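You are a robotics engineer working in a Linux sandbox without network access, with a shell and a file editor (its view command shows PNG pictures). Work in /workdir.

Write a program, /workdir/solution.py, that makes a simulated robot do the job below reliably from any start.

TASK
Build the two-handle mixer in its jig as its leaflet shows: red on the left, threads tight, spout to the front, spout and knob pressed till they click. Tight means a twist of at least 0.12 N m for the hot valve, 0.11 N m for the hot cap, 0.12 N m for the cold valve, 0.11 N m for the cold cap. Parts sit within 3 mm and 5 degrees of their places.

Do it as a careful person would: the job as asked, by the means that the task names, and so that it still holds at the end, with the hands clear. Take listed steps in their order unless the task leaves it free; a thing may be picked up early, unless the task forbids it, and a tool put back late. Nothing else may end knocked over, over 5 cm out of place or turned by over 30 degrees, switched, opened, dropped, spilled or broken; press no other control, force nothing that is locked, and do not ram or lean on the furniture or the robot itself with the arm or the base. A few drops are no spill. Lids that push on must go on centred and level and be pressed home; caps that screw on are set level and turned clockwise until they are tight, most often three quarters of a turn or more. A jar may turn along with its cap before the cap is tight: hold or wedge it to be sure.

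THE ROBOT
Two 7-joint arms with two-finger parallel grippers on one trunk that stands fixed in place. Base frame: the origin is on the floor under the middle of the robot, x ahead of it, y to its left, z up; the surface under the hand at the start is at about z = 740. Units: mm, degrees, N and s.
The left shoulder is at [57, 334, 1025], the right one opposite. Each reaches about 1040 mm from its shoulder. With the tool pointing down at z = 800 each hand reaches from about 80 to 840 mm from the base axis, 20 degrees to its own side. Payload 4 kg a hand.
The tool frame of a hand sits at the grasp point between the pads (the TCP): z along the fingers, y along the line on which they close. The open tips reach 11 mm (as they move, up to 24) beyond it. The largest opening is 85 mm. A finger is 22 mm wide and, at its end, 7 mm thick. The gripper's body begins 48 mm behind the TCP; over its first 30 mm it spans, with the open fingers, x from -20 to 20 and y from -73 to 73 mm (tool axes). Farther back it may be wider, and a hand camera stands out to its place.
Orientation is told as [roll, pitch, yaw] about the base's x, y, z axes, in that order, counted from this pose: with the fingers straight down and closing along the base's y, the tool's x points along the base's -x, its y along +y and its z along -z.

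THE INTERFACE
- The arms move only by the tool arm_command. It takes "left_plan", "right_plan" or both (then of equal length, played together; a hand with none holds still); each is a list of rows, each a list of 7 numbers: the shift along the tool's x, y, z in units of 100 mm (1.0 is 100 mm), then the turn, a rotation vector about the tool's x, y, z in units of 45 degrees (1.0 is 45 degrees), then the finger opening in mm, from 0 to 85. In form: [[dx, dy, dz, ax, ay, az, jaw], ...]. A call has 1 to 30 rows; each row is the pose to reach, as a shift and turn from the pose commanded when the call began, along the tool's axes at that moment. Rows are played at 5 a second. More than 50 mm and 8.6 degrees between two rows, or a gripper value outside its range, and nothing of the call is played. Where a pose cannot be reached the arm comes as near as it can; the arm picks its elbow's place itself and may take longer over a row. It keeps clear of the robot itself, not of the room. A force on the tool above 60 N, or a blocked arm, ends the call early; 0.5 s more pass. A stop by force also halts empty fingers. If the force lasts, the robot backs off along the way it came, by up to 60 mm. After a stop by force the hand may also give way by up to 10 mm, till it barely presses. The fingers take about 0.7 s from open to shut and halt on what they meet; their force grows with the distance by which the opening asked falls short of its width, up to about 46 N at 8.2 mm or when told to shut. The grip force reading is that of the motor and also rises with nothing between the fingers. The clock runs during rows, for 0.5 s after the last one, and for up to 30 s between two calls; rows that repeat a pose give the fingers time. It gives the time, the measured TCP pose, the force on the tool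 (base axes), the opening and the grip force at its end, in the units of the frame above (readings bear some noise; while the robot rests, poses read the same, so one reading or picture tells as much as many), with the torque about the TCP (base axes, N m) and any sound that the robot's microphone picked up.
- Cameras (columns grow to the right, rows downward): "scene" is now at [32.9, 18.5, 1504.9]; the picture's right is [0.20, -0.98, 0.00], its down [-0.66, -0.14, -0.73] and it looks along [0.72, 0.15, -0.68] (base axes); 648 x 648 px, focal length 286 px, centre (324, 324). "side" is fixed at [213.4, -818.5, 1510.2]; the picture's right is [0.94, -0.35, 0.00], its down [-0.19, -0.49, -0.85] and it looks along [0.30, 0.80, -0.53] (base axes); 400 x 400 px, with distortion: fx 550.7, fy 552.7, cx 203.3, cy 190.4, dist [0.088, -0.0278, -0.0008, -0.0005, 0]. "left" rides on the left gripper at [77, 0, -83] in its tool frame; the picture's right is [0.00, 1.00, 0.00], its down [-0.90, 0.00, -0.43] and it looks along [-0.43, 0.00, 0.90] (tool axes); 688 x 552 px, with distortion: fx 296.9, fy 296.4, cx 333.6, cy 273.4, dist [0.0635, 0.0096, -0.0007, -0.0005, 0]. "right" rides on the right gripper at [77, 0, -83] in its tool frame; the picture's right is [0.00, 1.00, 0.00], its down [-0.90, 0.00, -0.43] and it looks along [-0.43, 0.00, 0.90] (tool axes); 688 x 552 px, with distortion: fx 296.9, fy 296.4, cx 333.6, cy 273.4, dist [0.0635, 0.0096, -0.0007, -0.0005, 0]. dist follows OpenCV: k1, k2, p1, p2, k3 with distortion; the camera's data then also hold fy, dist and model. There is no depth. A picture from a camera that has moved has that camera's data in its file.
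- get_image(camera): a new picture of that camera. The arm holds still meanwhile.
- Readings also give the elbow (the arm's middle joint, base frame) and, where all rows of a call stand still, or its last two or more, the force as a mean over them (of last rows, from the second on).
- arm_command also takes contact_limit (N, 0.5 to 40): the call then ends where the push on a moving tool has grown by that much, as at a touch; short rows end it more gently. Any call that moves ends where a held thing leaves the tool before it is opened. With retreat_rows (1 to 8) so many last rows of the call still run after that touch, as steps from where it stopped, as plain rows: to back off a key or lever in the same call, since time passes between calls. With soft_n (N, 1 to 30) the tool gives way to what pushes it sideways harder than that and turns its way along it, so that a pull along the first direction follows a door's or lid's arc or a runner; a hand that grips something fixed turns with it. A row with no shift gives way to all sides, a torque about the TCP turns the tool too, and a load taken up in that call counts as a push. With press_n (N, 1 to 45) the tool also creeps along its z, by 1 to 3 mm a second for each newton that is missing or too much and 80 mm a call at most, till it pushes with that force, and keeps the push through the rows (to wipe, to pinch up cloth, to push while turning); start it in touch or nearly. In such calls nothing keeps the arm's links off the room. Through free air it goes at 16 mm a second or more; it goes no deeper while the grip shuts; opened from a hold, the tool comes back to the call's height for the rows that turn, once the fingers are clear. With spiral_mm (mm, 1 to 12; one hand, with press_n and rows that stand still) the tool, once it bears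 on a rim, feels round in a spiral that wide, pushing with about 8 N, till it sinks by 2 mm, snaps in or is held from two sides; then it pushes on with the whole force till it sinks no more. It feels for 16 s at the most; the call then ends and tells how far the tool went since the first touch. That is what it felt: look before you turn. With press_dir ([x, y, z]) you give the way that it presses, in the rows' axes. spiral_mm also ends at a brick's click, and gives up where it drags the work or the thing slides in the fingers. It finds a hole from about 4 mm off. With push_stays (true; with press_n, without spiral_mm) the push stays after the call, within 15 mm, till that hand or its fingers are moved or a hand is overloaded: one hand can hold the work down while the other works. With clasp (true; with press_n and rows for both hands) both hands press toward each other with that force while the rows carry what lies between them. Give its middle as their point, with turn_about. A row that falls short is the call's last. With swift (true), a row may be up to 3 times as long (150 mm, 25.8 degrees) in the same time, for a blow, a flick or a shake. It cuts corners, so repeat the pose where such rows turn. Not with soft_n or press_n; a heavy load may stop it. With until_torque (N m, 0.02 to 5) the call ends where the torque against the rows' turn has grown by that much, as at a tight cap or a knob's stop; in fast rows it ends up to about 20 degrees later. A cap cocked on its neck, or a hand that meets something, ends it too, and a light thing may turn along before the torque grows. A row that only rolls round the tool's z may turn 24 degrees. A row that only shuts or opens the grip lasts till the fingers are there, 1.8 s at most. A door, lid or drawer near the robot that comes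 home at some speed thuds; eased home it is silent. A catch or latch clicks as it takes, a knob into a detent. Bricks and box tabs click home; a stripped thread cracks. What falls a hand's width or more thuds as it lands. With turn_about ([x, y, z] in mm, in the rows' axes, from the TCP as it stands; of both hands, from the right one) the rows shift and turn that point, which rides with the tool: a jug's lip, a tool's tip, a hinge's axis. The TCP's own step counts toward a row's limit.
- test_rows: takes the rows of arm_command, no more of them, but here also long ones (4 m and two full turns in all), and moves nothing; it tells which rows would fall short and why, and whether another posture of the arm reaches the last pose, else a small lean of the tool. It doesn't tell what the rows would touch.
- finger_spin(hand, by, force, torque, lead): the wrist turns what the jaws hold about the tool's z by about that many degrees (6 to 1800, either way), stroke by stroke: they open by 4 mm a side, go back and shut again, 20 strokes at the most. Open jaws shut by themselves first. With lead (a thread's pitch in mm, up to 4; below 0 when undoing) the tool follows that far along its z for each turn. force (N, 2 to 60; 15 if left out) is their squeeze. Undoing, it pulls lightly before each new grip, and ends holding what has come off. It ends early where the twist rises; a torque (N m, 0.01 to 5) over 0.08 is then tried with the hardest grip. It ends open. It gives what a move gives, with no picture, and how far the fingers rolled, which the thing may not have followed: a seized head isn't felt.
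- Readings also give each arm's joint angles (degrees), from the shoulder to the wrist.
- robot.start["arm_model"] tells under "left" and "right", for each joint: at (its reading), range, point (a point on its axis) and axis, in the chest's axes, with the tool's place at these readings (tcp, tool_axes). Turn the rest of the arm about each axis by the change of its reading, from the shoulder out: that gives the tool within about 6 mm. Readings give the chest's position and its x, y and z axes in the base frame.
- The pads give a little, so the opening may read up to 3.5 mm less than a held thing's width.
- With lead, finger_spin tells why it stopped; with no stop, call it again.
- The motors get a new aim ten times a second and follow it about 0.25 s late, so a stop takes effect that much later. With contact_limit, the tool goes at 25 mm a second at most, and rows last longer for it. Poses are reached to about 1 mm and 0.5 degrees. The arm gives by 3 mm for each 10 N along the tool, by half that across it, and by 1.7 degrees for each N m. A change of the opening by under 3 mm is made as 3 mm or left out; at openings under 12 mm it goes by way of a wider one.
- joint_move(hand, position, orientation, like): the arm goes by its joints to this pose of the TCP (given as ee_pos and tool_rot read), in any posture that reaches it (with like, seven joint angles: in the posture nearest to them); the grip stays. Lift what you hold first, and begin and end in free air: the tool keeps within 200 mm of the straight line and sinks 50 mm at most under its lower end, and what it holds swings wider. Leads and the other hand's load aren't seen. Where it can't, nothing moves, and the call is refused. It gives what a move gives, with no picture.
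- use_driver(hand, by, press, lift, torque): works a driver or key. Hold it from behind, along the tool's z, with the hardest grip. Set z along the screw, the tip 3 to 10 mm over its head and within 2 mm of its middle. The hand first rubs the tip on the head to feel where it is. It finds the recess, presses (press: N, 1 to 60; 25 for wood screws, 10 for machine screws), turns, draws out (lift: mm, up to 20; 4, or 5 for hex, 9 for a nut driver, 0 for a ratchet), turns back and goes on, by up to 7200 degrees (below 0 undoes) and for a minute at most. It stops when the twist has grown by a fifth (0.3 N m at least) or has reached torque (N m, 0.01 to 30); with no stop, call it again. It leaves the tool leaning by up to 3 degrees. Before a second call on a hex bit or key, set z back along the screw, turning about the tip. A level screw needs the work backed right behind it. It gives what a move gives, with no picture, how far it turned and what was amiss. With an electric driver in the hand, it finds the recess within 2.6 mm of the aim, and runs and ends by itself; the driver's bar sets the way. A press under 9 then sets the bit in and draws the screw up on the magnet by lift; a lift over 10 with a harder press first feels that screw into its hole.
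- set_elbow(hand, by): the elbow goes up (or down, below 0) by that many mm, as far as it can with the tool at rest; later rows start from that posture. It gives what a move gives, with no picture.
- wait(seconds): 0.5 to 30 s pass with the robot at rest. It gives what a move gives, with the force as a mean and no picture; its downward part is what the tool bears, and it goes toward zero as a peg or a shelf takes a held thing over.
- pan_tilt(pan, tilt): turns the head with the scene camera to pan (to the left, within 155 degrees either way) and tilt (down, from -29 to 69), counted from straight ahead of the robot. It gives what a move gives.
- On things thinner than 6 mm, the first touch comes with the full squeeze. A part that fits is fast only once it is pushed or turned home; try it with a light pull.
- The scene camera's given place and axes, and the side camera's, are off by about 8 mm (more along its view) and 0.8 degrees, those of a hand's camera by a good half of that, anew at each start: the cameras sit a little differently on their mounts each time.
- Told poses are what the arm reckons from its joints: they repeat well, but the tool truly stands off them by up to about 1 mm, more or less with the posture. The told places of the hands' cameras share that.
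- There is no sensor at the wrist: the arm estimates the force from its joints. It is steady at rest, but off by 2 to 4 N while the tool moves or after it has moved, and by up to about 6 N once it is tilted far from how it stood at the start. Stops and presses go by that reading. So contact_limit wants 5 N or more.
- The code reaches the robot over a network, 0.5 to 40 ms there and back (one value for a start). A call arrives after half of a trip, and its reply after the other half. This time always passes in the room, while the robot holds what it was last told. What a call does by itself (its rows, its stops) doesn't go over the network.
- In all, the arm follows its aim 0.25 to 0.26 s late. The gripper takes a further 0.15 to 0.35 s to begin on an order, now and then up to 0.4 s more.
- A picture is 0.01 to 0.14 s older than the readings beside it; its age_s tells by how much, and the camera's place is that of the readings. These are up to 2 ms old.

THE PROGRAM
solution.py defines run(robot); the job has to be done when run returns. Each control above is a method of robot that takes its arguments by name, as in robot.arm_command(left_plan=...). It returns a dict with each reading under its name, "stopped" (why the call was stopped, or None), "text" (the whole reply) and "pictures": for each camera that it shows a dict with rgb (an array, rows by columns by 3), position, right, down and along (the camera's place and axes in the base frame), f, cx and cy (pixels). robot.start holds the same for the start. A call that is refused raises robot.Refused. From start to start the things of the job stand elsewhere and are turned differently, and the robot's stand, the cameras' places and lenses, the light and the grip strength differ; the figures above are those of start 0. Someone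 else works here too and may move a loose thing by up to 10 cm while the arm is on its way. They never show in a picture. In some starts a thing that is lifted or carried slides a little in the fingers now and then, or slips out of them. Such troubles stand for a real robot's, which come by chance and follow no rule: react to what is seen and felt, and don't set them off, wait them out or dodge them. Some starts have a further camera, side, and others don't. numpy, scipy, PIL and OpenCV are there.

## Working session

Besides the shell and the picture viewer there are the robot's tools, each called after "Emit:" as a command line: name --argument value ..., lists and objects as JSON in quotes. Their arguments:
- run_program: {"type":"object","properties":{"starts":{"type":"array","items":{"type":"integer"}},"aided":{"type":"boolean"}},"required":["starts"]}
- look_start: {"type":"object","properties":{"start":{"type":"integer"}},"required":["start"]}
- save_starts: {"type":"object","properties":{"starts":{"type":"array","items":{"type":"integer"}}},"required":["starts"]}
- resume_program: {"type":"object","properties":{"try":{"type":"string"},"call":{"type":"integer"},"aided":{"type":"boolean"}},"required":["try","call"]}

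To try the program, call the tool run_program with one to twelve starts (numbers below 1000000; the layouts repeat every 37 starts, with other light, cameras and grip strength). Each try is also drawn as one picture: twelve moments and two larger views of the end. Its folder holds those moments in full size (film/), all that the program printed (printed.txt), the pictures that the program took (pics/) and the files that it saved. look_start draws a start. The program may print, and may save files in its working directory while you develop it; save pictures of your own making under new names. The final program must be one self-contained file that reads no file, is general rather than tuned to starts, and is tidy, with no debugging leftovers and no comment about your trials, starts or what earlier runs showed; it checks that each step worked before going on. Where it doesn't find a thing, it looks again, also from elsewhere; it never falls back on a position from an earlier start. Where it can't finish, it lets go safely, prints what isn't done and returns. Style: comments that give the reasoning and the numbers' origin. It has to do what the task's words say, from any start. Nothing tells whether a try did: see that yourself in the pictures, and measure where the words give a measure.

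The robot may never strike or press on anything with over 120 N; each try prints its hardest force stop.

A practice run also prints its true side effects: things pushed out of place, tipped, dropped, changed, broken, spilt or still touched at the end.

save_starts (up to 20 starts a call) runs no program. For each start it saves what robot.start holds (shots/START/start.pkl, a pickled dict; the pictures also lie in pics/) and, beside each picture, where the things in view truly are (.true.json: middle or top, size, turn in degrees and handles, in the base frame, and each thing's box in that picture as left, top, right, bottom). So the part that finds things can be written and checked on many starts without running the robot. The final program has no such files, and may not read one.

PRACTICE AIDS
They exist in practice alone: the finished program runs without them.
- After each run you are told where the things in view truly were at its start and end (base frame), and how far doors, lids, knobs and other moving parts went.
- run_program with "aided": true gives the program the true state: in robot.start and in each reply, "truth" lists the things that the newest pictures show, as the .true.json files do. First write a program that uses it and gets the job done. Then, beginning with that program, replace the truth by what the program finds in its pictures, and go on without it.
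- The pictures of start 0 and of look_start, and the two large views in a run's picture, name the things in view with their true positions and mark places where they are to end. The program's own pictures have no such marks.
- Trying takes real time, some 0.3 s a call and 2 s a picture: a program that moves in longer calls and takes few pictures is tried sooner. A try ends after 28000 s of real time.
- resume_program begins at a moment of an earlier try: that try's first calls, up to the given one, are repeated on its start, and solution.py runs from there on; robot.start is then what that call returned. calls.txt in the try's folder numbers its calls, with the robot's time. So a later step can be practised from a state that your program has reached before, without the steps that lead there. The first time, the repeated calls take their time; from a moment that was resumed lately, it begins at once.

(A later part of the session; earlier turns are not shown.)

```bash
cd /workdir; sed -n 1,130p runs/019_start0/log.txt | cut -c1-215
```

```text
1 t5.2 L arm_c23  [340.2,429.4,989.8] [0.2,-0.1,-179.8] F[-1.3,0.7,-0.1] T-0.06 g85.1 q[-50,4,-31,114,2,62,17] e[72,354,1445] 
2 t10.4 R arm_c23  [339.6,-430.6,989.9] [-0.1,0.0,-180.0] F[0.1,-0.6,1.0] T0.11 g85.1 q[-28,3,-8,115,0,62,20] e[75,-344,1445] 
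3 t11.6 R pan_t {'pan': 0,'tilt': 42} [339.8,-430.2,990.1] [-0.1,0.0,-179.8] F[0.0,-0.7,0.9] T0.13 g85.1 q[-28,3,-8,115,0,62,20] e[75,-344,1445] 
4 get_image 'taken'
5 t17.4 L arm_c24  [570.4,121.2,919.1] [4.6,-40.0,27.2] F[-0.1,0.5,1.2] T-0.16 g85.1 q[16,43,-43,97,75,73,60] e[335,257,1335] 
6 get_image 'taken'
7 t20.2 L arm_c11  [639.1,167.5,950.2] [-0.1,0.5,74.1] F[1.2,2.2,-1.2] T0.02 g85.1 q[-4,53,-52,56,39,85,69] e[392,363,1281] 
8 get_image 'taken'
9 t23.2 L arm_c12  [639.9,166.9,950.4] [-0.2,-0.1,164.2] F[-0.2,1.3,0.4] T0.11 g85.1 q[2,49,-35,56,26,81,-14] e[374,328,1305] 
10 get_image 'taken'
11 t26.2 L arm_c12  [639.5,167.3,950.0] [0.0,0.2,-106.1] F[-3.0,0.0,0.4] T-0.12 g85.1 q[9,45,-15,57,11,78,-96] e[356,287,1321] 
12 get_image 'taken'
13 t29.0 L arm_c11  [605.3,244.7,919.4] [-4.2,-39.9,-59.6] F[-0.9,1.6,-1.7] T-0.02 g85.1 q[-32,40,-32,96,-29,40,-89] e[282,478,1350] 
14 get_image 'taken'
15 t35.6 L arm_c30  [541.1,413.7,948.9] [0.2,0.2,99.1] F[-1.3,1.5,0.2] T-0.1 g85.1 q[-44,44,-64,85,40,76,58] e[262,539,1330] 
16 get_image 'taken'
17 t41.4 L arm_c26  [476.2,469.2,931.1] [17.2,-18.8,-83.3] F[0.2,1.4,1.9] T-0.13 g85.1 q[-61,25,-34,110,-15,41,-58] e[139,484,1408] 
18 get_image 'taken'
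19 t47.2 L arm_c26  [670.5,413.0,941.8] [-14.8,-0.1,97.2] F[-1.0,2.1,-0.2] T-0.02 g85.1 q[-36,48,-57,76,48,64,59] e[307,516,1310] 
20 get_image 'taken'
21 t53.0 L arm_c25  [657.4,478.3,932.1] [16.7,-18.8,-85.2] F[1.8,1.2,-1.1] T-0.14 g85.1 q[-40,43,-28,75,-4,54,-74] e[275,518,1334] 
22 get_image 'taken'
23 t59.6 L arm_c30  [530.1,163.3,951.2] [-0.1,0.0,70.3] F[-1.2,1.9,-0.2] T0.0 g85.1 q[-15,48,-68,82,44,79,55] e[353,419,1313] 
24 get_image 'taken'
25 t65.4 L arm_c26  [500.2,243.7,931.1] [16.8,-19.1,-112.5] F[-0.1,0.7,0.9] T-0.11 g85.1 q[-34,28,-40,108,-10,42,-64] e[215,442,1400] 
26 get_image 'taken'
# calibrated left 0.65 [650.2 150.3 750. ]
27 t71.0 L arm_c12  [341.1,430.8,991.0] [0.0,-0.2,179.7] F[1.3,0.9,-1.2] T0.05 g85.1 q[-67,6,-51,113,6,63,14] e[69,370,1444] 
28 t75.0 R arm_c17  [588.1,95.8,918.5] [-30.6,-27.0,91.6] F[-1.6,-2.2,2.8] T-0.03 g85.1 q[41,36,3,96,-15,8,-120] e[250,-174,1366] 
29 get_image 'taken'
30 t77.6 R arm_c10  [649.3,96.8,938.0] [-16.7,-18.9,132.4] F[-0.4,-1.5,0.2] T-0.11 g85.1 q[21,57,-19,42,-6,70,-78] e[391,-211,1256] 
31 get_image 'taken'
32 t81.1 R arm_c14  [624.0,128.1,945.0] [0.2,14.8,-140.6] F[-1.0,-0.9,-0.4] T-0.04 g85.1 q[31,55,-24,43,22,70,-9] e[356,-157,1269] 
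33 get_image 'taken'
34 t84.5 R arm_c14  [596.5,160.2,937.7] [16.7,-19.0,-53.5] F[-2.7,1.5,1.2] T0.0 g85.1 q[44,58,-26,43,46,76,64] e[320,-91,1253] 
35 get_image 'taken'
36 t86.7 R arm_c8  [568.2,166.3,920.3] [-3.8,-40.0,-4.2] F[-1.7,-0.4,2.9] T-0.03 g85.1 q[49,54,-24,62,64,68,86] e[287,-78,1274] 
37 get_image 'taken'
38 t93.3 R arm_c30  [560.1,-61.9,945.7] [-1.9,5.3,149.2] F[0.1,1.2,0.4] T0.02 g85.1 q[29,36,-2,74,5,66,-63] e[281,-214,1363] 
39 t94.8 R arm_c5  [559.3,-99.1,950.6] [0.1,0.0,115.2] F[0.0,-0.1,1.9] T0.04 g85.1 q[27,37,5,72,-3,71,-87] e[287,-218,1361] 
40 get_image 'taken'
41 t100.6 R arm_c26  [482.9,-64.2,931.0] [16.7,-18.7,-67.6] F[-0.9,-0.4,2.8] T-0.02 g85.1 q[28,30,-27,99,46,57,37] e[246,-239,1391] 
42 get_image 'taken'
43 t106.5 R arm_c26  [691.0,-117.6,942.7] [-14.8,-0.1,109.0] F[-0.6,-1.9,2.0] T0.08 g85.1 q[21,43,5,64,-4,58,-87] e[329,-234,1333] 
44 get_image 'taken'
45 t112.0 R arm_c25  [668.3,-56.3,931.1] [16.6,-19.2,-73.4] F[-0.2,-1.4,2.9] T0.05 g85.1 q[25,48,-22,62,43,68,56] e[347,-204,1305] 
46 get_image 'taken'
# calibrated right 0.65 [649.5 150.2 750. ]
# missing []
47 t146.2 R arm_c17  [336.9,-428.2,988.7] [-0.2,0.4,179.6] F[-1.1,-2.4,1.4] T0.07 g85.1 q[-22,2,-2,116,0,62,20] e[72,-340,1445] 
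48 t150.3 L arm_c18  [520.6,31.2,838.0] [-15.2,-0.4,56.7] F[-1.3,3.0,-2.0] T-0.05 g85.1 q[2,49,-53,98,60,46,42] e[376,330,1303] 
49 get_image 'taken'
50 t153.7 L arm_c14  [536.8,21.4,840.3] [0.2,-0.2,147.0] F[0.3,0.5,-1.0] T0.08 g85.1 q[14,52,-37,75,32,64,-22] e[380,256,1288] 
51 get_image 'taken'
# plan hot valve True left 6.2 [537.7  20.5 761.3] 90 lean 50 40
52 t159.6 L arm_c22  [506.8,3.4,802.1] [-0.3,-49.5,29.0] F[-2.1,-0.8,0.5] T-0.21 g33.3 q[45,58,-26,95,81,73,32] e[313,82,1252] 
53 get_image 'taken'
#   before 0.56 [ 0.   0.1 -0.2]
54 t160.5 L arm_c1  [519.9,10.9,788.2] [-0.1,-50.2,28.4] F[-3.0,1.0,1.8] T-0.31 g33.3 q[44,60,-26,95,84,73,31] e[324,83,1240] 
55 t161.2 L arm_c1  [519.8,11.1,787.2] [-0.2,-50.1,28.4] F[-2.8,1.2,0.7] T-0.3 g33.3 q[44,60,-26,95,84,73,31] e[324,83,1240] 
56 t161.9 L arm_c1  [518.5,10.8,788.0] [-0.2,-50.1,28.9] F[-1.6,0.7,0.3] T-0.26 g33.3 q[44,60,-26,94,84,73,31] e[323,82,1240] 
57 t163.3 L arm_c3 {'contact_limit': 8.0} [533.9,18.2,774.7] [-0.1,-50.1,28.9] F[-1.2,-0.3,1.9] T-0.03 g33.3 q[43,61,-25,94,85,72,31] e[333,84,1231] 
58 t164.0 L arm_c1  [532.7,17.8,775.7] [-0.2,-50.1,28.4] F[-1.1,-0.2,1.0] T-0.08 g33.3 q[43,61,-25,94,86,71,31] e[332,85,1232] 
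59 t164.8 L arm_c1  [533.3,18.0,775.4] [-0.5,-50.6,28.7] F[0.2,-0.2,1.1] T-0.06 g33.3 q[43,61,-24,94,86,71,30] e[331,83,1231] 
60 t165.5 L arm_c1  [533.1,18.0,775.3] [-0.1,-50.1,28.4] F[0.3,-0.7,0.3] T-0.02 g33.3 q[43,61,-25,94,86,71,31] e[332,84,1232] 
61 t166.8 L arm_c1  [532.9,18.0,775.0] [-0.1,-50.1,28.4] F[-0.2,-0.8,0.5] T-0.05 g25.3 q[43,61,-25,94,86,71,31] e[332,84,1232] 
62 t167.9 L arm_c3  [532.8,18.3,810.4] [-0.1,-50.0,28.8] F[-0.9,1.1,0.1] T-0.34 g25.3 q[42,57,-26,95,83,72,34] e[323,98,1257] 
63 t173.6 L arm_c25  [645.7,214.1,867.9] [0.1,40.0,109.7] F[-0.1,1.3,0.6] T-0.12 g25.3 q[-41,66,-67,88,30,40,53] e[343,585,1203] 
64 get_image 'taken'
#   in hand 0.48 [ 1.8 -0.  -6.7] [ 0. -2. -0.]
65 t174.5 L arm_c1  [644.8,214.9,869.7] [0.2,41.7,110.3] F[0.7,2.0,-0.6] T-0.25 g25.3 q[-42,66,-68,88,30,39,53] e[339,593,1198] 
66 t175.2 L arm_c1  [645.1,214.6,869.3] [-0.2,42.4,110.1] F[1.0,3.1,-2.1] T-0.3 g25.3 q[-42,67,-68,89,30,38,54] e[338,596,1196] 
67 t176.1 L arm_c1  [645.7,214.6,868.8] [0.1,41.7,109.9] F[1.3,1.5,-2.5] T-0.33 g25.3 q[-42,67,-68,88,30,40,54] e[340,593,1197] 
68 t177.1 L arm_c2 {'contact_limit': 8.0} [644.7,215.0,856.0] [-0.4,41.9,109.5] F[-0.9,1.2,-0.7] T-0.1 g25.3 q[-42,68,-68,89,31,38,54] e[342,595,1190] 
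#   insert hot valve -1.5 [650.1 150.6]
69 t178.1 L arm_c1  [644.8,214.9,856.2] [-0.4,41.9,109.5] F[-1.0,1.2,-0.2] T-0.09 g33.9 q[-42,68,-68,89,31,38,54] e[342,595,1190] 
70 t179.2 L arm_c3  [635.7,240.2,885.8] [-0.4,41.9,109.5] F[0.6,1.9,-0.5] T-0.26 g33.9 q[-46,66,-70,89,29,42,56] e[319,609,1205] 
71 get_image 'taken'
# measure hot valve 3.9 0.59 tilt 0.0 yaw -9.4 [650.2 150.4]
# screw hot valve left 300 0
72 t186.3 L arm_c30  [649.0,205.3,915.7] [-0.7,-3.8,-59.0] F[0.7,0.2,0.1] T-0.09 g33.9 q[10,44,-1,65,-2,69,-131] e[351,287,1326] 
73 t187.7 L arm_c4  [651.1,200.8,892.3] [0.0,-0.1,-39.3] F[-1.2,2.5,-0.3] T-0.04 g33.9 q[15,47,5,63,-4,70,-150] e[361,257,1310] 
74 get_image 'taken'
75 t188.6 L arm_c1  [649.9,200.9,871.1] [0.0,-0.1,-39.3] F[-1.2,2.8,1.5] T-0.09 g33.9 q[15,48,6,65,-4,67,-150] e[366,255,1304] 
76 t189.3 L arm_c1  [650.4,201.3,871.3] [-0.1,0.0,-39.8] F[-2.5,1.4,-0.5] T-0.13 g33.9 q[15,48,5,65,-4,67,-150] e[366,255,1303] 
77 t190.0 L arm_c1  [650.6,200.1,872.1] [-0.1,0.0,-39.3] F[-2.0,1.0,0.2] T-0.12 g33.9 q[15,48,6,64,-4,67,-150] e[366,254,1303] 
78 t191.4 L arm_c3 {'contact_limit': 8.0} [650.2,200.7,850.8] [-0.1,0.0,-39.3] F[-0.5,1.0,1.1] T0.06 g33.9 q[15,50,6,66,-5,64,-150] e[372,253,1296] 
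79 t192.1 L arm_c1  [650.6,200.0,852.4] [0.2,0.2,-39.6] F[0.8,2.6,-0.3] T0.05 g33.9 q[15,50,6,66,-4,65,-150] e[371,251,1297] 
80 t192.8 L arm_c1  [650.4,201.2,851.3] [-0.2,-0.1,-39.6] F[-0.6,0.6,0.7] T0.08 g33.9 q[15,50,6,66,-5,64,-149] e[372,254,1297] 
81 t193.6 L arm_c1  [650.8,200.2,852.5] [0.2,0.2,-39.6] F[-2.0,1.1,-1.4] T0.05 g33.9 q[15,50,6,66,-4,65,-150] e[372,251,1296] 
82 t194.9 L arm_c1  [650.7,199.9,852.4] [0.2,0.2,-39.6] F[-1.7,1.1,-1.8] T0.06 g22.1 q[15,50,6,66,-5,65,-150] e[372,251,1296] 
83 t201.4 L arm_c30 {'until_torque': 0.35} [650.1,202.3,851.7] [0.1,0.0,83.6] F[-1.0,2.5,2.3] T0.03 g22.1 q[-8,58,-48,65,42,73,60] e[412,387,1249] 
84 t203.5 L arm_c8 {'until_torque': 0.35} [651.0,201.6,851.2] [0.0,-0.1,20.9] F[2.6,-0.4,2.4] T-0.17 g22.1 q[-11,63,-60,65,53,78,117] e[424,412,1220] 
85 t204.7 L arm_c1  [650.2,201.8,850.0] [-0.1,-0.1,20.9] F[0.6,0.8,-0.3] T-0.13 g33.3 q[-12,63,-60,65,53,78,117] e[424,413,1220] 
#   stroke 300 None twist -0.04 -0.17 22.1
86 t211.2 L arm_c30  [650.2,199.4,850.9] [0.0,-0.1,-102.5] F[-1.3,1.5,-0.1] T-0.05 g33.3 q[7,50,-11,66,9,65,-96] e[382,295,1294] 
87 t213.3 L arm_c8  [651.2,199.5,851.0] [-0.1,0.0,-39.6] F[0.0,1.1,-0.3] T-0.17 g33.3 q[14,50,4,66,-4,65,-150] e[373,256,1296] 
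88 t214.1 L arm_c1  [650.4,201.0,850.4] [-0.2,0.0,-39.8] F[-1.5,1.9,-2.1] T-0.14 g33.3 q[14,50,4,66,-4,64,-150] e[373,257,1296] 
89 t214.8 L arm_c1  [650.4,201.0,850.2] [-0.2,0.0,-39.3] F[-2.0,1.7,-2.5] T-0.17 g33.3 q[14,50,4,66,-4,64,-150] e[373,256,1296] 
90 t215.5 L arm_c1  [650.1,200.4,850.4] [0.5,-0.1,-39.3] F[0.1,0.8,0.4] T-0.1 g33.3 q[15,49,5,67,-4,64,-151] e[371,254,1298] 
91 t216.8 L arm_c1  [650.6,200.4,850.8] [0.4,0.1,-39.3] F[0.9,0.8,0.0] T-0.09 g22.1 q[15,50,5,66,-4,64,-151] e[372,254,1297] 
92 t223.4 L arm_c30 {'until_torque': 0.35} [650.1,202.0,849.9] [0.0,-0.2,83.6] F[-1.9,3.6,1.7] T-0.07 g22.1 q[-8,59,-49,65,42,73,59] e[413,388,1247] 
93 t225.5 L arm_c8 {'until_torque': 0.35} [650.7,201.3,849.6] [-0.1,-0.3,20.5] F[1.1,2.4,0.5] T-0.08 g22.1 q[-11,63,-60,65,52,78,117] e[423,411,1222] 
94 t226.6 L arm_c1  [650.4,200.8,849.1] [-0.1,-0.1,20.4] F[-1.3,0.1,-1.4] T-0.03 g33.3 q[-11,63,-60,65,52,78,118] e[423,411,1221] 
#   stroke 600 None twist -0.05 -0.08 22.1
95 t233.2 L arm_c30  [649.5,200.2,849.3] [0.0,-0.1,-102.5] F[0.2,0.8,1.2] T-0.06 g33.3 q[7,50,-11,66,9,64,-96] e[382,296,1294] 
96 t235.3 L arm_c8  [649.9,200.5,849.2] [0.0,-0.1,-39.3] F[-0.9,1.1,0.0] T-0.12 g33.3 q[14,50,4,66,-3,64,-151] e[373,257,1297] 
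97 t236.0 L arm_c1  [650.2,200.1,849.4] [0.0,0.0,-39.5] F[-0.3,0.2,0.8] T-0.13 g33.3 q[14,50,4,66,-3,64,-151] e[373,257,1296] 
98 t236.7 L arm_c1  [651.5,201.2,849.1] [0.0,0.0,-39.5] F[-2.2,-0.6,-0.3] T-0.1 g33.3 q[14,50,4,66,-3,64,-151] e[374,258,1296] 
99 t237.5 L arm_c1  [650.2,199.9,849.0] [0.1,0.0,-39.5] F[-1.9,0.5,0.2] T-0.09 g33.3 q[14,50,4,66,-3,64,-151] e[373,257,1296] 
100 t238.7 L arm_c1  [650.6,200.2,849.2] [0.0,0.2,-39.5] F[-2.6,1.5,-1.1] T-0.12 g22.1 q[14,50,4,66,-3,64,-151] e[374,257,1295] 
101 t245.6 L arm_c30 {'until_torque': 0.35} [650.1,201.9,848.3] [-0.1,-0.1,83.7] F[-2.0,4.2,-0.5] T-0.08 g22.1 q[-8,59,-49,65,42,73,59] e[413,388,1246] 
102 t247.8 L arm_c8 {'until_torque': 0.35} [650.7,201.5,848.2] [-0.1,-0.1,20.7] F[0.8,2.8,-1.3] T0.04 g22.1 q[-12,64,-61,65,53,78,117] e[425,413,1217] 
103 t248.9 L arm_c1  [649.6,200.2,848.2] [-0.1,-0.1,20.7] F[-0.3,-0.4,-0.9] T-0.03 g33.3 q[-11,64,-61,65,53,78,117] e[425,413,1217] 
#   stroke 899 None twist 0.07 0.04 22.1
104 t255.4 L arm_c30  [650.3,201.5,847.8] [-0.1,-0.2,-102.5] F[-0.1,1.4,0.7] T-0.16 g33.3 q[7,51,-11,66,9,64,-96] e[383,297,1292] 
105 t257.6 L arm_c8  [650.4,201.0,847.9] [-0.2,-0.1,-39.5] F[0.3,0.0,-0.6] T-0.07 g33.3 q[14,50,4,66,-3,64,-151] e[374,258,1295] 
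106 t258.3 L arm_c1  [650.8,200.6,848.2] [0.3,0.2,-39.7] F[-2.2,-1.0,0.4] T-0.05 g33.3 q[14,50,4,66,-3,64,-151] e[374,256,1295] 
107 t259.0 L arm_c1  [650.6,200.7,848.0] [-0.1,-0.1,-39.7] F[-1.5,-1.4,2.6] T-0.05 g33.3 q[14,50,4,66,-3,64,-150] e[374,258,1296] 
108 t260.3 L arm_c1  [650.5,200.7,847.1] [-0.2,-0.1,-39.2] F[-0.7,0.0,2.2] T0.01 g22.1 q[14,50,4,66,-3,64,-151] e[374,258,1295] 
109 t266.1 L arm_c30 {'until_torque': 0.35} [650.7,200.3,846.6] [0.0,-0.1,129.9] F[-2.4,1.0,2.0] T-0.08 g23.7 q[-5,57,-41,65,35,70,16] e[407,369,1260] ['stopped in row 25 (left hand): the torque grew by the amount a
110 t267.2 L arm_c1  [650.8,200.3,846.7] [0.0,-0.1,129.9] F[-1.4,0.8,1.5] T-0.1 g33.6 q[-5,57,-41,65,35,70,16] e[407,369,1260] 
#   stroke 1090 stopped in row 25 (left hand): the torque grew by the amount asked; the commanded pose is now the measured one twist 0.02 -0.08 23.7
111 t272.3 L arm_c23  [650.4,200.7,847.2] [0.1,0.0,-49.7] F[-1.4,0.7,2.1] T-0.22 g33.6 q[12,50,1,66,0,64,-142] e[375,265,1296] 
112 t273.4 L arm_c1  [650.3,200.8,847.3] [0.1,0.0,-49.8] F[-1.1,0.5,1.1] T0.02 g23.7 q[12,50,0,66,0,64,-142] e[375,265,1296] 
113 t282.8 L arm_c30 {'until_torque': 0.35} [649.6,199.8,847.9] [0.0,0.1,75.5] F[-2.1,0.1,-0.8] T0.17 g22.4 q[-9,60,-51,65,44,74,66] e[415,392,1242] 
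114 t284.7 L arm_c7 {'until_torque': 0.35} [649.5,200.9,847.6] [0.3,0.0,19.7] F[-5.1,1.6,-0.3] T-0.12 g22.1 q[-11,64,-61,65,54,79,118] e[426,412,1215] 
115 t285.8 L arm_c1  [650.5,200.8,847.8] [0.3,0.0,20.2] F[-1.3,0.7,-0.2] T-0.09 g33.3 q[-11,64,-61,64,54,79,117] e[426,411,1215] 
#   stroke 1380 None twist -0.03 -0.12 22.1
116 t292.4 L arm_c30  [651.0,200.3,847.8] [0.2,-0.4,-102.6] F[-1.5,0.6,-0.8] T-0.05 g33.3 q[6,51,-12,66,10,64,-96] e[384,299,1292] 
```

```bash
cd /workdir; sed -n 1095,1492p runs/019_start0/log.txt | grep '^#' | cut -c1-160; sed -n 1096,1130p runs/019_start0/log.txt | cut -c1-220
```

```text
# screw hot cap left 300 0
#   stroke 300 None twist -0.01 -0.09 23.7
#   stroke 407 stopped in row 14 (left hand): the torque grew by the amount asked; the commanded pose is now the measured one twist -0.02 -0.11 23.7
#   stroke 707 None twist 0.0 -0.06 23.7
#   stroke 1008 None twist -0.05 -0.12 24.0
#   stroke 1075 stopped in row 10 (left hand): the torque grew by the amount asked; the commanded pose is now the measured one twist -0.19 -0.27 23.7
#   stroke 1099 stopped in row 4 (left hand): the torque grew by the amount asked; the commanded pose is now the measured one twist -0.13 -0.2 24.0
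#   stroke 1105 stopped in row 3 (left hand): the torque grew by the amount asked; the commanded pose is now the measured one twist -0.19 -0.38 23.7
#   stroke 1116 stopped in row 3 (left hand): the torque grew by the amount asked; the commanded pose is now the measured one twist -0.13 -0.31 23.7
#   stroke 1133 stopped in row 3 (left hand): the torque grew by the amount asked; the commanded pose is now the measured one twist -0.17 -0.48 23.7
#   stroke 1148 stopped in row 3 (left hand): the torque grew by the amount asked; the commanded pose is now the measured one twist -0.02 -0.25 23.7
#   stroke 1159 stopped in row 3 (left hand): the torque grew by the amount asked; the commanded pose is now the measured one twist -0.17 -0.29 23.7
#   stroke 1172 stopped in row 3 (left hand): the torque grew by the amount asked; the commanded pose is now the measured one twist -0.06 -0.23 23.7
#   stroke 1182 stopped in row 3 (left hand): the torque grew by the amount asked; the commanded pose is now the measured one twist -0.13 -0.36 23.7
#   stroke 1196 stopped in row 3 (left hand): the torque grew by the amount asked; the commanded pose is now the measured one twist -0.15 -0.35 23.7
#   stroke 1214 stopped in row 3 (left hand): the torque grew by the amount asked; the commanded pose is now the measured one twist -0.16 -0.28 23.7
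#   stroke 1227 stopped in row 3 (left hand): the torque grew by the amount asked; the commanded pose is now the measured one twist -0.12 -0.38 23.7
#   stroke 1235 stopped in row 3 (left hand): the torque grew by the amount asked; the commanded pose is now the measured one twist -0.16 -0.22 23.7
#   stroke 1247 stopped in row 3 (left hand): the torque grew by the amount asked; the commanded pose is now the measured one twist -0.13 -0.27 23.7
#   stroke 1261 stopped in row 3 (left hand): the torque grew by the amount asked; the commanded pose is now the measured one twist -0.19 -0.33 23.7
#   stroke 1276 stopped in row 3 (left hand): the torque grew by the amount asked; the commanded pose is now the measured one twist -0.17 -0.33 23.7
#   stroke 1290 stopped in row 3 (left hand): the torque grew by the amount asked; the commanded pose is now the measured one twist -0.19 -0.34 23.7
#   stroke 1305 stopped in row 3 (left hand): the torque grew by the amount asked; the commanded pose is now the measured one twist -0.15 -0.31 23.7
#   stroke 1319 stopped in row 3 (left hand): the torque grew by the amount asked; the commanded pose is now the measured one twist -0.19 -0.29 23.7
#   stroke 1333 stopped in row 3 (left hand): the torque grew by the amount asked; the commanded pose is now the measured one twist -0.12 -0.2 23.7
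#   stroke 1346 stopped in row 3 (left hand): the torque grew by the amount asked; the commanded pose is now the measured one twist -0.17 -0.26 23.7
#   stroke 1363 stopped in row 3 (left hand): the torque grew by the amount asked; the commanded pose is now the measured one twist -0.13 -0.31 23.7
#   stroke 1375 stopped in row 3 (left hand): the torque grew by the amount asked; the commanded pose is now the measured one twist -0.17 -0.25 23.7
#   stroke 1390 stopped in row 3 (left hand): the torque grew by the amount asked; the commanded pose is now the measured one twist -0.14 -0.15 23.7
#   stroke 1406 stopped in row 3 (left hand): the torque grew by the amount asked; the commanded pose is now the measured one twist -0.16 -0.38 23.7
#   stroke 1418 stopped in row 3 (left hand): the torque grew by the amount asked; the commanded pose is now the measured one twist -0.2 -0.17 23.7
#   stroke 1445 stopped in row 4 (left hand): the torque grew by the amount asked; the commanded pose is now the measured one twist -0.17 -0.29 24.0
#   stroke 1460 stopped in row 3 (left hand): the torque grew by the amount asked; the commanded pose is now the measured one twist -0.2 -0.25 23.7
#   stroke 1475 stopped in row 3 (left hand): the torque grew by the amount asked; the commanded pose is now the measured one twist -0.15 -0.36 23.7
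#   stroke 1490 stopped in row 3 (left hand): the torque grew by the amount asked; the commanded pose is now the measured one twist -0.22 -0.27 23.7
#   stroke 1504 stopped in row 3 (left hand): the torque grew by the amount asked; the commanded pose is now the measured one twist -0.18 -0.22 23.7
#   stroke 1521 stopped in row 3 (left hand): the torque grew by the amount asked; the commanded pose is now the measured one twist -0.14 -0.3 23.7
#   stroke 1536 stopped in row 3 (left hand): the torque grew by the amount asked; the commanded pose is now the measured one twist -0.15 -0.4 23.7
#   stroke 1550 stopped in row 3 (left hand): the torque grew by the amount asked; the commanded pose is now the measured one twist -0.17 -0.23 23.7
#   stroke 1565 stopped in row 3 (left hand): the torque grew by the amount asked; the commanded pose is now the measured one twist -0.16 -0.29 23.7
#   stroke 1580 stopped in row 3 (left hand): the torque grew by the amount asked; the commanded pose is now the measured one twist -0.13 -0.11 23.7
#   stroke 1596 stopped in row 3 (left hand): the torque grew by the amount asked; the commanded pose is now the measured one twist -0.17 -0.26 23.7
#   stroke 1648 stopped in row 8 (left hand): the torque grew by the amount asked; the commanded pose is now the measured one twist -0.04 -0.07 23.2
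#   stroke 1664 stopped in row 3 (left hand): the torque grew by the amount asked; the commanded pose is now the measured one twist -0.19 -0.17 23.7
#   stroke 1680 stopped in row 3 (left hand): the torque grew by the amount asked; the commanded pose is now the measured one twist -0.14 -0.27 23.7
#   stroke 1692 stopped in row 3 (left hand): the torque grew by the amount asked; the commanded pose is now the measured one twist -0.16 -0.23 23.7
#   stroke 1708 stopped in row 3 (left hand): the torque grew by the amount asked; the commanded pose is now the measured one twist -0.15 -0.3 23.7
#   stroke 1725 stopped in row 3 (left hand): the torque grew by the amount asked; the commanded pose is now the measured one twist -0.16 -0.32 23.7
#   stroke 1742 stopped in row 3 (left hand): the torque grew by the amount asked; the commanded pose is now the measured one twist -0.13 -0.12 23.7
#   stroke 1758 stopped in row 3 (left hand): the torque grew by the amount asked; the commanded pose is now the measured one twist -0.13 -0.3 23.7
#   stroke 1775 stopped in row 3 (left hand): the torque grew by the amount asked; the commanded pose is now the measured one twist -0.2 -0.21 23.7
#   stroke 1789 stopped in row 3 (left hand): the torque grew by the amount asked; the commanded pose is now the measured one twist -0.18 -0.2 23.7
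#   stroke 1805 stopped in row 3 (left hand): the torque grew by the amount asked; the commanded pose is now the measured one twist -0.16 -0.27 23.7
#   stroke 1822 stopped in row 3 (left hand): the torque grew by the amount asked; the commanded pose is now the measured one twist -0.13 -0.28 23.7
#   stroke 1836 stopped in row 3 (left hand): the torque grew by the amount asked; the commanded pose is now the measured one twist -0.17 -0.3 23.7
# measure hot cap 1.5 0.73 tilt 0.0 yaw -0.2 [650.5 151. ]
940 t1419.5 L arm_c21  [650.9,202.1,936.7] [-0.3,0.0,-39.9] F[-1.8,3.1,1.1] T-0.14 g33.6 q[34,52,54,60,-40,85,-130] e[344,151,1279] 
941 get_image 'taken'
942 t1420.5 L arm_c1  [650.5,201.2,916.2] [0.1,0.3,-40.6] F[0.1,0.5,0.1] T-0.17 g33.9 q[34,53,53,62,-40,82,-128] e[345,145,1273] 
943 t1421.2 L arm_c1  [650.8,201.4,915.9] [0.0,-0.4,-40.0] F[-3.2,2.9,-0.1] T-0.16 g33.6 q[34,53,53,62,-40,81,-128] e[344,146,1275] 
944 t1421.9 L arm_c1  [651.3,201.5,916.6] [0.1,0.3,-40.1] F[-2.4,2.8,1.1] T-0.16 g33.6 q[34,53,53,61,-40,82,-129] e[346,146,1272] 
945 t1423.3 L arm_c3 {'contact_limit': 8.0} [651.1,201.7,896.0] [-0.3,0.0,-40.0] F[-1.2,2.4,-0.9] T-0.08 g33.6 q[34,54,52,64,-41,80,-128] e[350,144,1267] 
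946 t1424.0 L arm_c1  [651.3,201.4,896.6] [0.2,-0.1,-40.4] F[0.1,2.4,-0.1] T-0.2 g33.6 q[34,54,53,64,-41,79,-128] e[348,142,1268] 
947 t1424.7 L arm_c1  [650.4,201.4,895.9] [0.1,0.0,-40.3] F[-0.2,2.7,0.3] T-0.19 g33.6 q[35,54,53,64,-41,79,-128] e[347,142,1268] 
948 t1425.4 L arm_c1  [651.6,200.8,896.6] [0.2,-0.1,-40.4] F[0.4,2.2,0.2] T-0.22 g33.6 q[34,54,52,64,-41,79,-128] e[348,142,1267] 
949 t1426.6 L arm_c1  [650.5,201.2,896.5] [0.2,0.0,-39.8] F[-0.6,2.0,-0.8] T-0.16 g23.7 q[35,54,53,64,-41,79,-128] e[347,142,1268] 
950 t1433.5 L arm_c30 {'until_torque': 0.35} [651.0,201.4,895.8] [0.3,0.1,82.3] F[-5.4,1.6,-0.2] T-0.06 g23.7 q[12,47,0,62,0,71,86] e[364,270,1309] 
951 t1435.6 L arm_c8 {'until_torque': 0.35} [651.0,201.3,895.7] [0.0,0.3,19.4] F[-4.0,3.2,-0.3] T-0.09 g23.7 q[6,48,-14,62,11,72,142] e[373,304,1305] 
952 t1436.8 L arm_c1  [651.2,201.2,895.7] [0.0,0.3,19.4] F[-0.4,2.9,0.3] T-0.08 g34.4 q[6,48,-14,62,11,72,142] e[373,304,1305] 
#   stroke 300 None twist -0.01 -0.09 23.7
953 t1443.3 L arm_c30  [651.2,202.2,895.6] [0.3,-0.1,-103.3] F[-0.2,1.5,0.7] T-0.2 g34.4 q[30,51,41,64,-32,75,-69] e[348,170,1287] 
954 t1445.4 L arm_c8  [651.2,202.0,895.3] [0.0,-0.4,-39.8] F[-0.8,4.5,0.8] T-0.29 g34.4 q[34,54,53,64,-41,79,-128] e[348,142,1268] 
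955 t1446.2 L arm_c1  [651.6,201.3,895.3] [0.0,0.3,-40.4] F[-0.6,2.6,0.0] T-0.26 g34.4 q[34,54,53,63,-41,80,-128] e[350,142,1265] 
956 t1446.9 L arm_c1  [650.2,201.2,896.4] [0.0,0.3,-40.4] F[-0.4,1.7,-0.5] T-0.24 g34.4 q[35,54,54,64,-42,80,-127] e[348,139,1265] 
957 t1447.6 L arm_c1  [651.3,201.4,895.0] [0.0,-0.4,-39.9] F[-0.2,2.1,1.5] T-0.34 g34.4 q[35,54,54,64,-42,79,-127] e[348,140,1266] 
958 t1448.9 L arm_c1  [651.1,201.2,895.1] [-0.1,-0.4,-39.9] F[-1.8,1.6,2.7] T-0.38 g23.7 q[35,54,54,64,-42,79,-127] e[348,140,1266] 
959 t1453.8 L arm_c30 {'until_torque': 0.35} [650.1,201.2,894.9] [0.3,0.0,-146.7] F[-1.5,-0.8,-0.7] T-0.11 g23.7 q[26,49,30,64,-24,73,-31] e[349,196,1299] ['stopped in row 14 (left hand): the torque grew by the amount as
960 t1454.9 L arm_c1  [650.2,201.3,895.0] [0.3,0.0,-146.7] F[-1.1,0.1,0.2] T-0.09 g34.4 q[26,49,30,64,-24,73,-31] e[349,196,1299] 
#   stroke 407 stopped in row 14 (left hand): the torque grew by the amount asked; the commanded pose is now the measured one twist -0.02 -0.11 23.7
961 t1458.5 L arm_c14  [651.8,200.6,895.8] [0.2,-0.1,-40.1] F[0.7,2.1,0.6] T-0.3 g34.4 q[34,54,52,64,-41,79,-128] e[348,142,1267] 
962 t1459.2 L arm_c1  [650.7,202.1,894.2] [0.1,0.0,-40.1] F[-0.3,1.2,1.7] T-0.2 g34.4 q[34,54,52,64,-41,79,-128] e[348,142,1267] 
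963 t1459.9 L arm_c1  [650.5,201.8,895.2] [-0.2,0.4,-40.1] F[0.4,0.8,0.7] T-0.19 g34.4 q[34,54,52,63,-41,80,-128] e[350,143,1266] 
964 t1460.8 L arm_c1  [650.3,201.1,895.4] [0.1,0.0,-40.1] F[-1.0,1.2,0.2] T-0.18 g34.4 q[34,54,52,64,-41,79,-128] e[347,142,1268] 
965 t1461.9 L arm_c1  [651.1,201.1,895.8] [-0.2,-0.4,-40.1] F[-1.2,2.0,0.9] T-0.11 g23.7 q[34,54,52,64,-41,79,-128] e[348,144,1269] 
966 t1468.4 L arm_c30 {'until_torque': 0.35} [650.7,202.0,895.2] [-0.1,-0.2,82.7] F[-1.3,0.1,3.6] T-0.22 g23.7 q[12,47,0,63,0,70,85] e[363,270,1311] 
967 t1470.6 L arm_c8 {'until_torque': 0.35} [651.1,201.5,895.1] [0.0,-0.2,19.5] F[1.0,2.3,1.3] T-0.06 g23.7 q[5,48,-16,62,12,71,141] e[372,308,1306] 
968 t1471.8 L arm_c1  [651.1,201.6,893.8] [0.0,-0.2,19.5] F[-0.7,2.1,0.7] T-0.06 g34.4 q[5,48,-16,62,12,71,141] e[373,308,1306] 
#   stroke 707 None twist 0.0 -0.06 23.7
969 t1478.3 L arm_c30  [650.9,201.0,894.5] [-0.1,0.0,-103.2] F[-1.6,2.5,0.0] T-0.17 g34.4 q[30,51,40,63,-31,76,-70] e[350,172,1286] 
970 t1480.4 L arm_c8  [650.8,200.7,894.1] [0.0,0.1,-39.9] F[0.3,1.2,-1.0] T-0.14 g34.4 q[35,54,53,64,-41,79,-128] e[348,140,1265] 
971 t1481.2 L arm_c1  [650.9,201.9,895.2] [0.1,0.0,-40.0] F[1.1,2.1,-1.6] T-0.21 g34.4 q[34,54,53,64,-41,79,-128] e[348,141,1266] 
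```

```bash
cd /workdir; for d in runs/01[5-9]*; do echo $d $(stat -c %y $d/solution.py | cut -c9-19) $(stat -c %y $d/printed.txt | cut -c9-19) $(stat -c %y $d | cut -c9-19) $(tail -1 $d/calls.txt | cut -c1-60); done; grep -h -i "finger" runs/0*/log.txt 2>/dev/null | grep -i spin | cut -c1-420 | head -20; grep -l finger_spin runs/*/calls.txt
```

```text
runs/015_start0 31 17:25:52 31 17:27:34 31 17:27:57 275 405.7 s get_image
runs/016_start0 31 18:00:02 31 18:02:02 31 18:02:50 314 431.5 s get_image
runs/017_start0 31 18:11:30 31 18:12:47 31 18:12:52 104 92.2 s get_image
runs/018_start1 31 18:14:27 31 18:17:11 31 18:17:19 80 212.1 s arm_command
runs/018_start11 31 18:14:12 31 18:16:56 31 18:17:04 80 211.3 s arm_command
runs/018_start13 31 18:14:12 31 18:16:55 31 18:17:03 82 211.4 s arm_command
runs/018_start25 31 18:14:12 31 18:16:57 31 18:17:05 81 217.1 s arm_command
runs/018_start26 31 18:14:28 31 18:17:15 31 18:17:23 79 218.4 s arm_command
runs/018_start3 31 18:14:27 31 18:16:57 31 18:17:05 76 199.1 s arm_command
runs/018_start32 31 18:14:42 31 18:15:51 31 18:16:28 17 53.5 s arm_command
runs/018_start5 31 18:14:43 31 18:17:23 31 18:17:31 80 211.4 s arm_command
runs/018_start6 31 18:14:28 31 18:17:12 31 18:17:20 81 214.0 s arm_command
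runs/018_start7 31 18:14:13 31 18:17:00 31 18:17:09 85 217.7 s get_image
runs/019_start0 31 19:11:39 01 00:04:59 01 00:08:46 9524 9776.6 s arm_command
runs/006_start0/calls.txt
runs/007_start0/calls.txt
runs/008_start0/calls.txt
runs/009_start0/calls.txt
runs/010_start0/calls.txt
runs/011_start0/calls.txt
runs/012_start0/calls.txt
runs/013_start0/calls.txt
runs/015_start0/calls.txt
runs/016_start0/calls.txt
```

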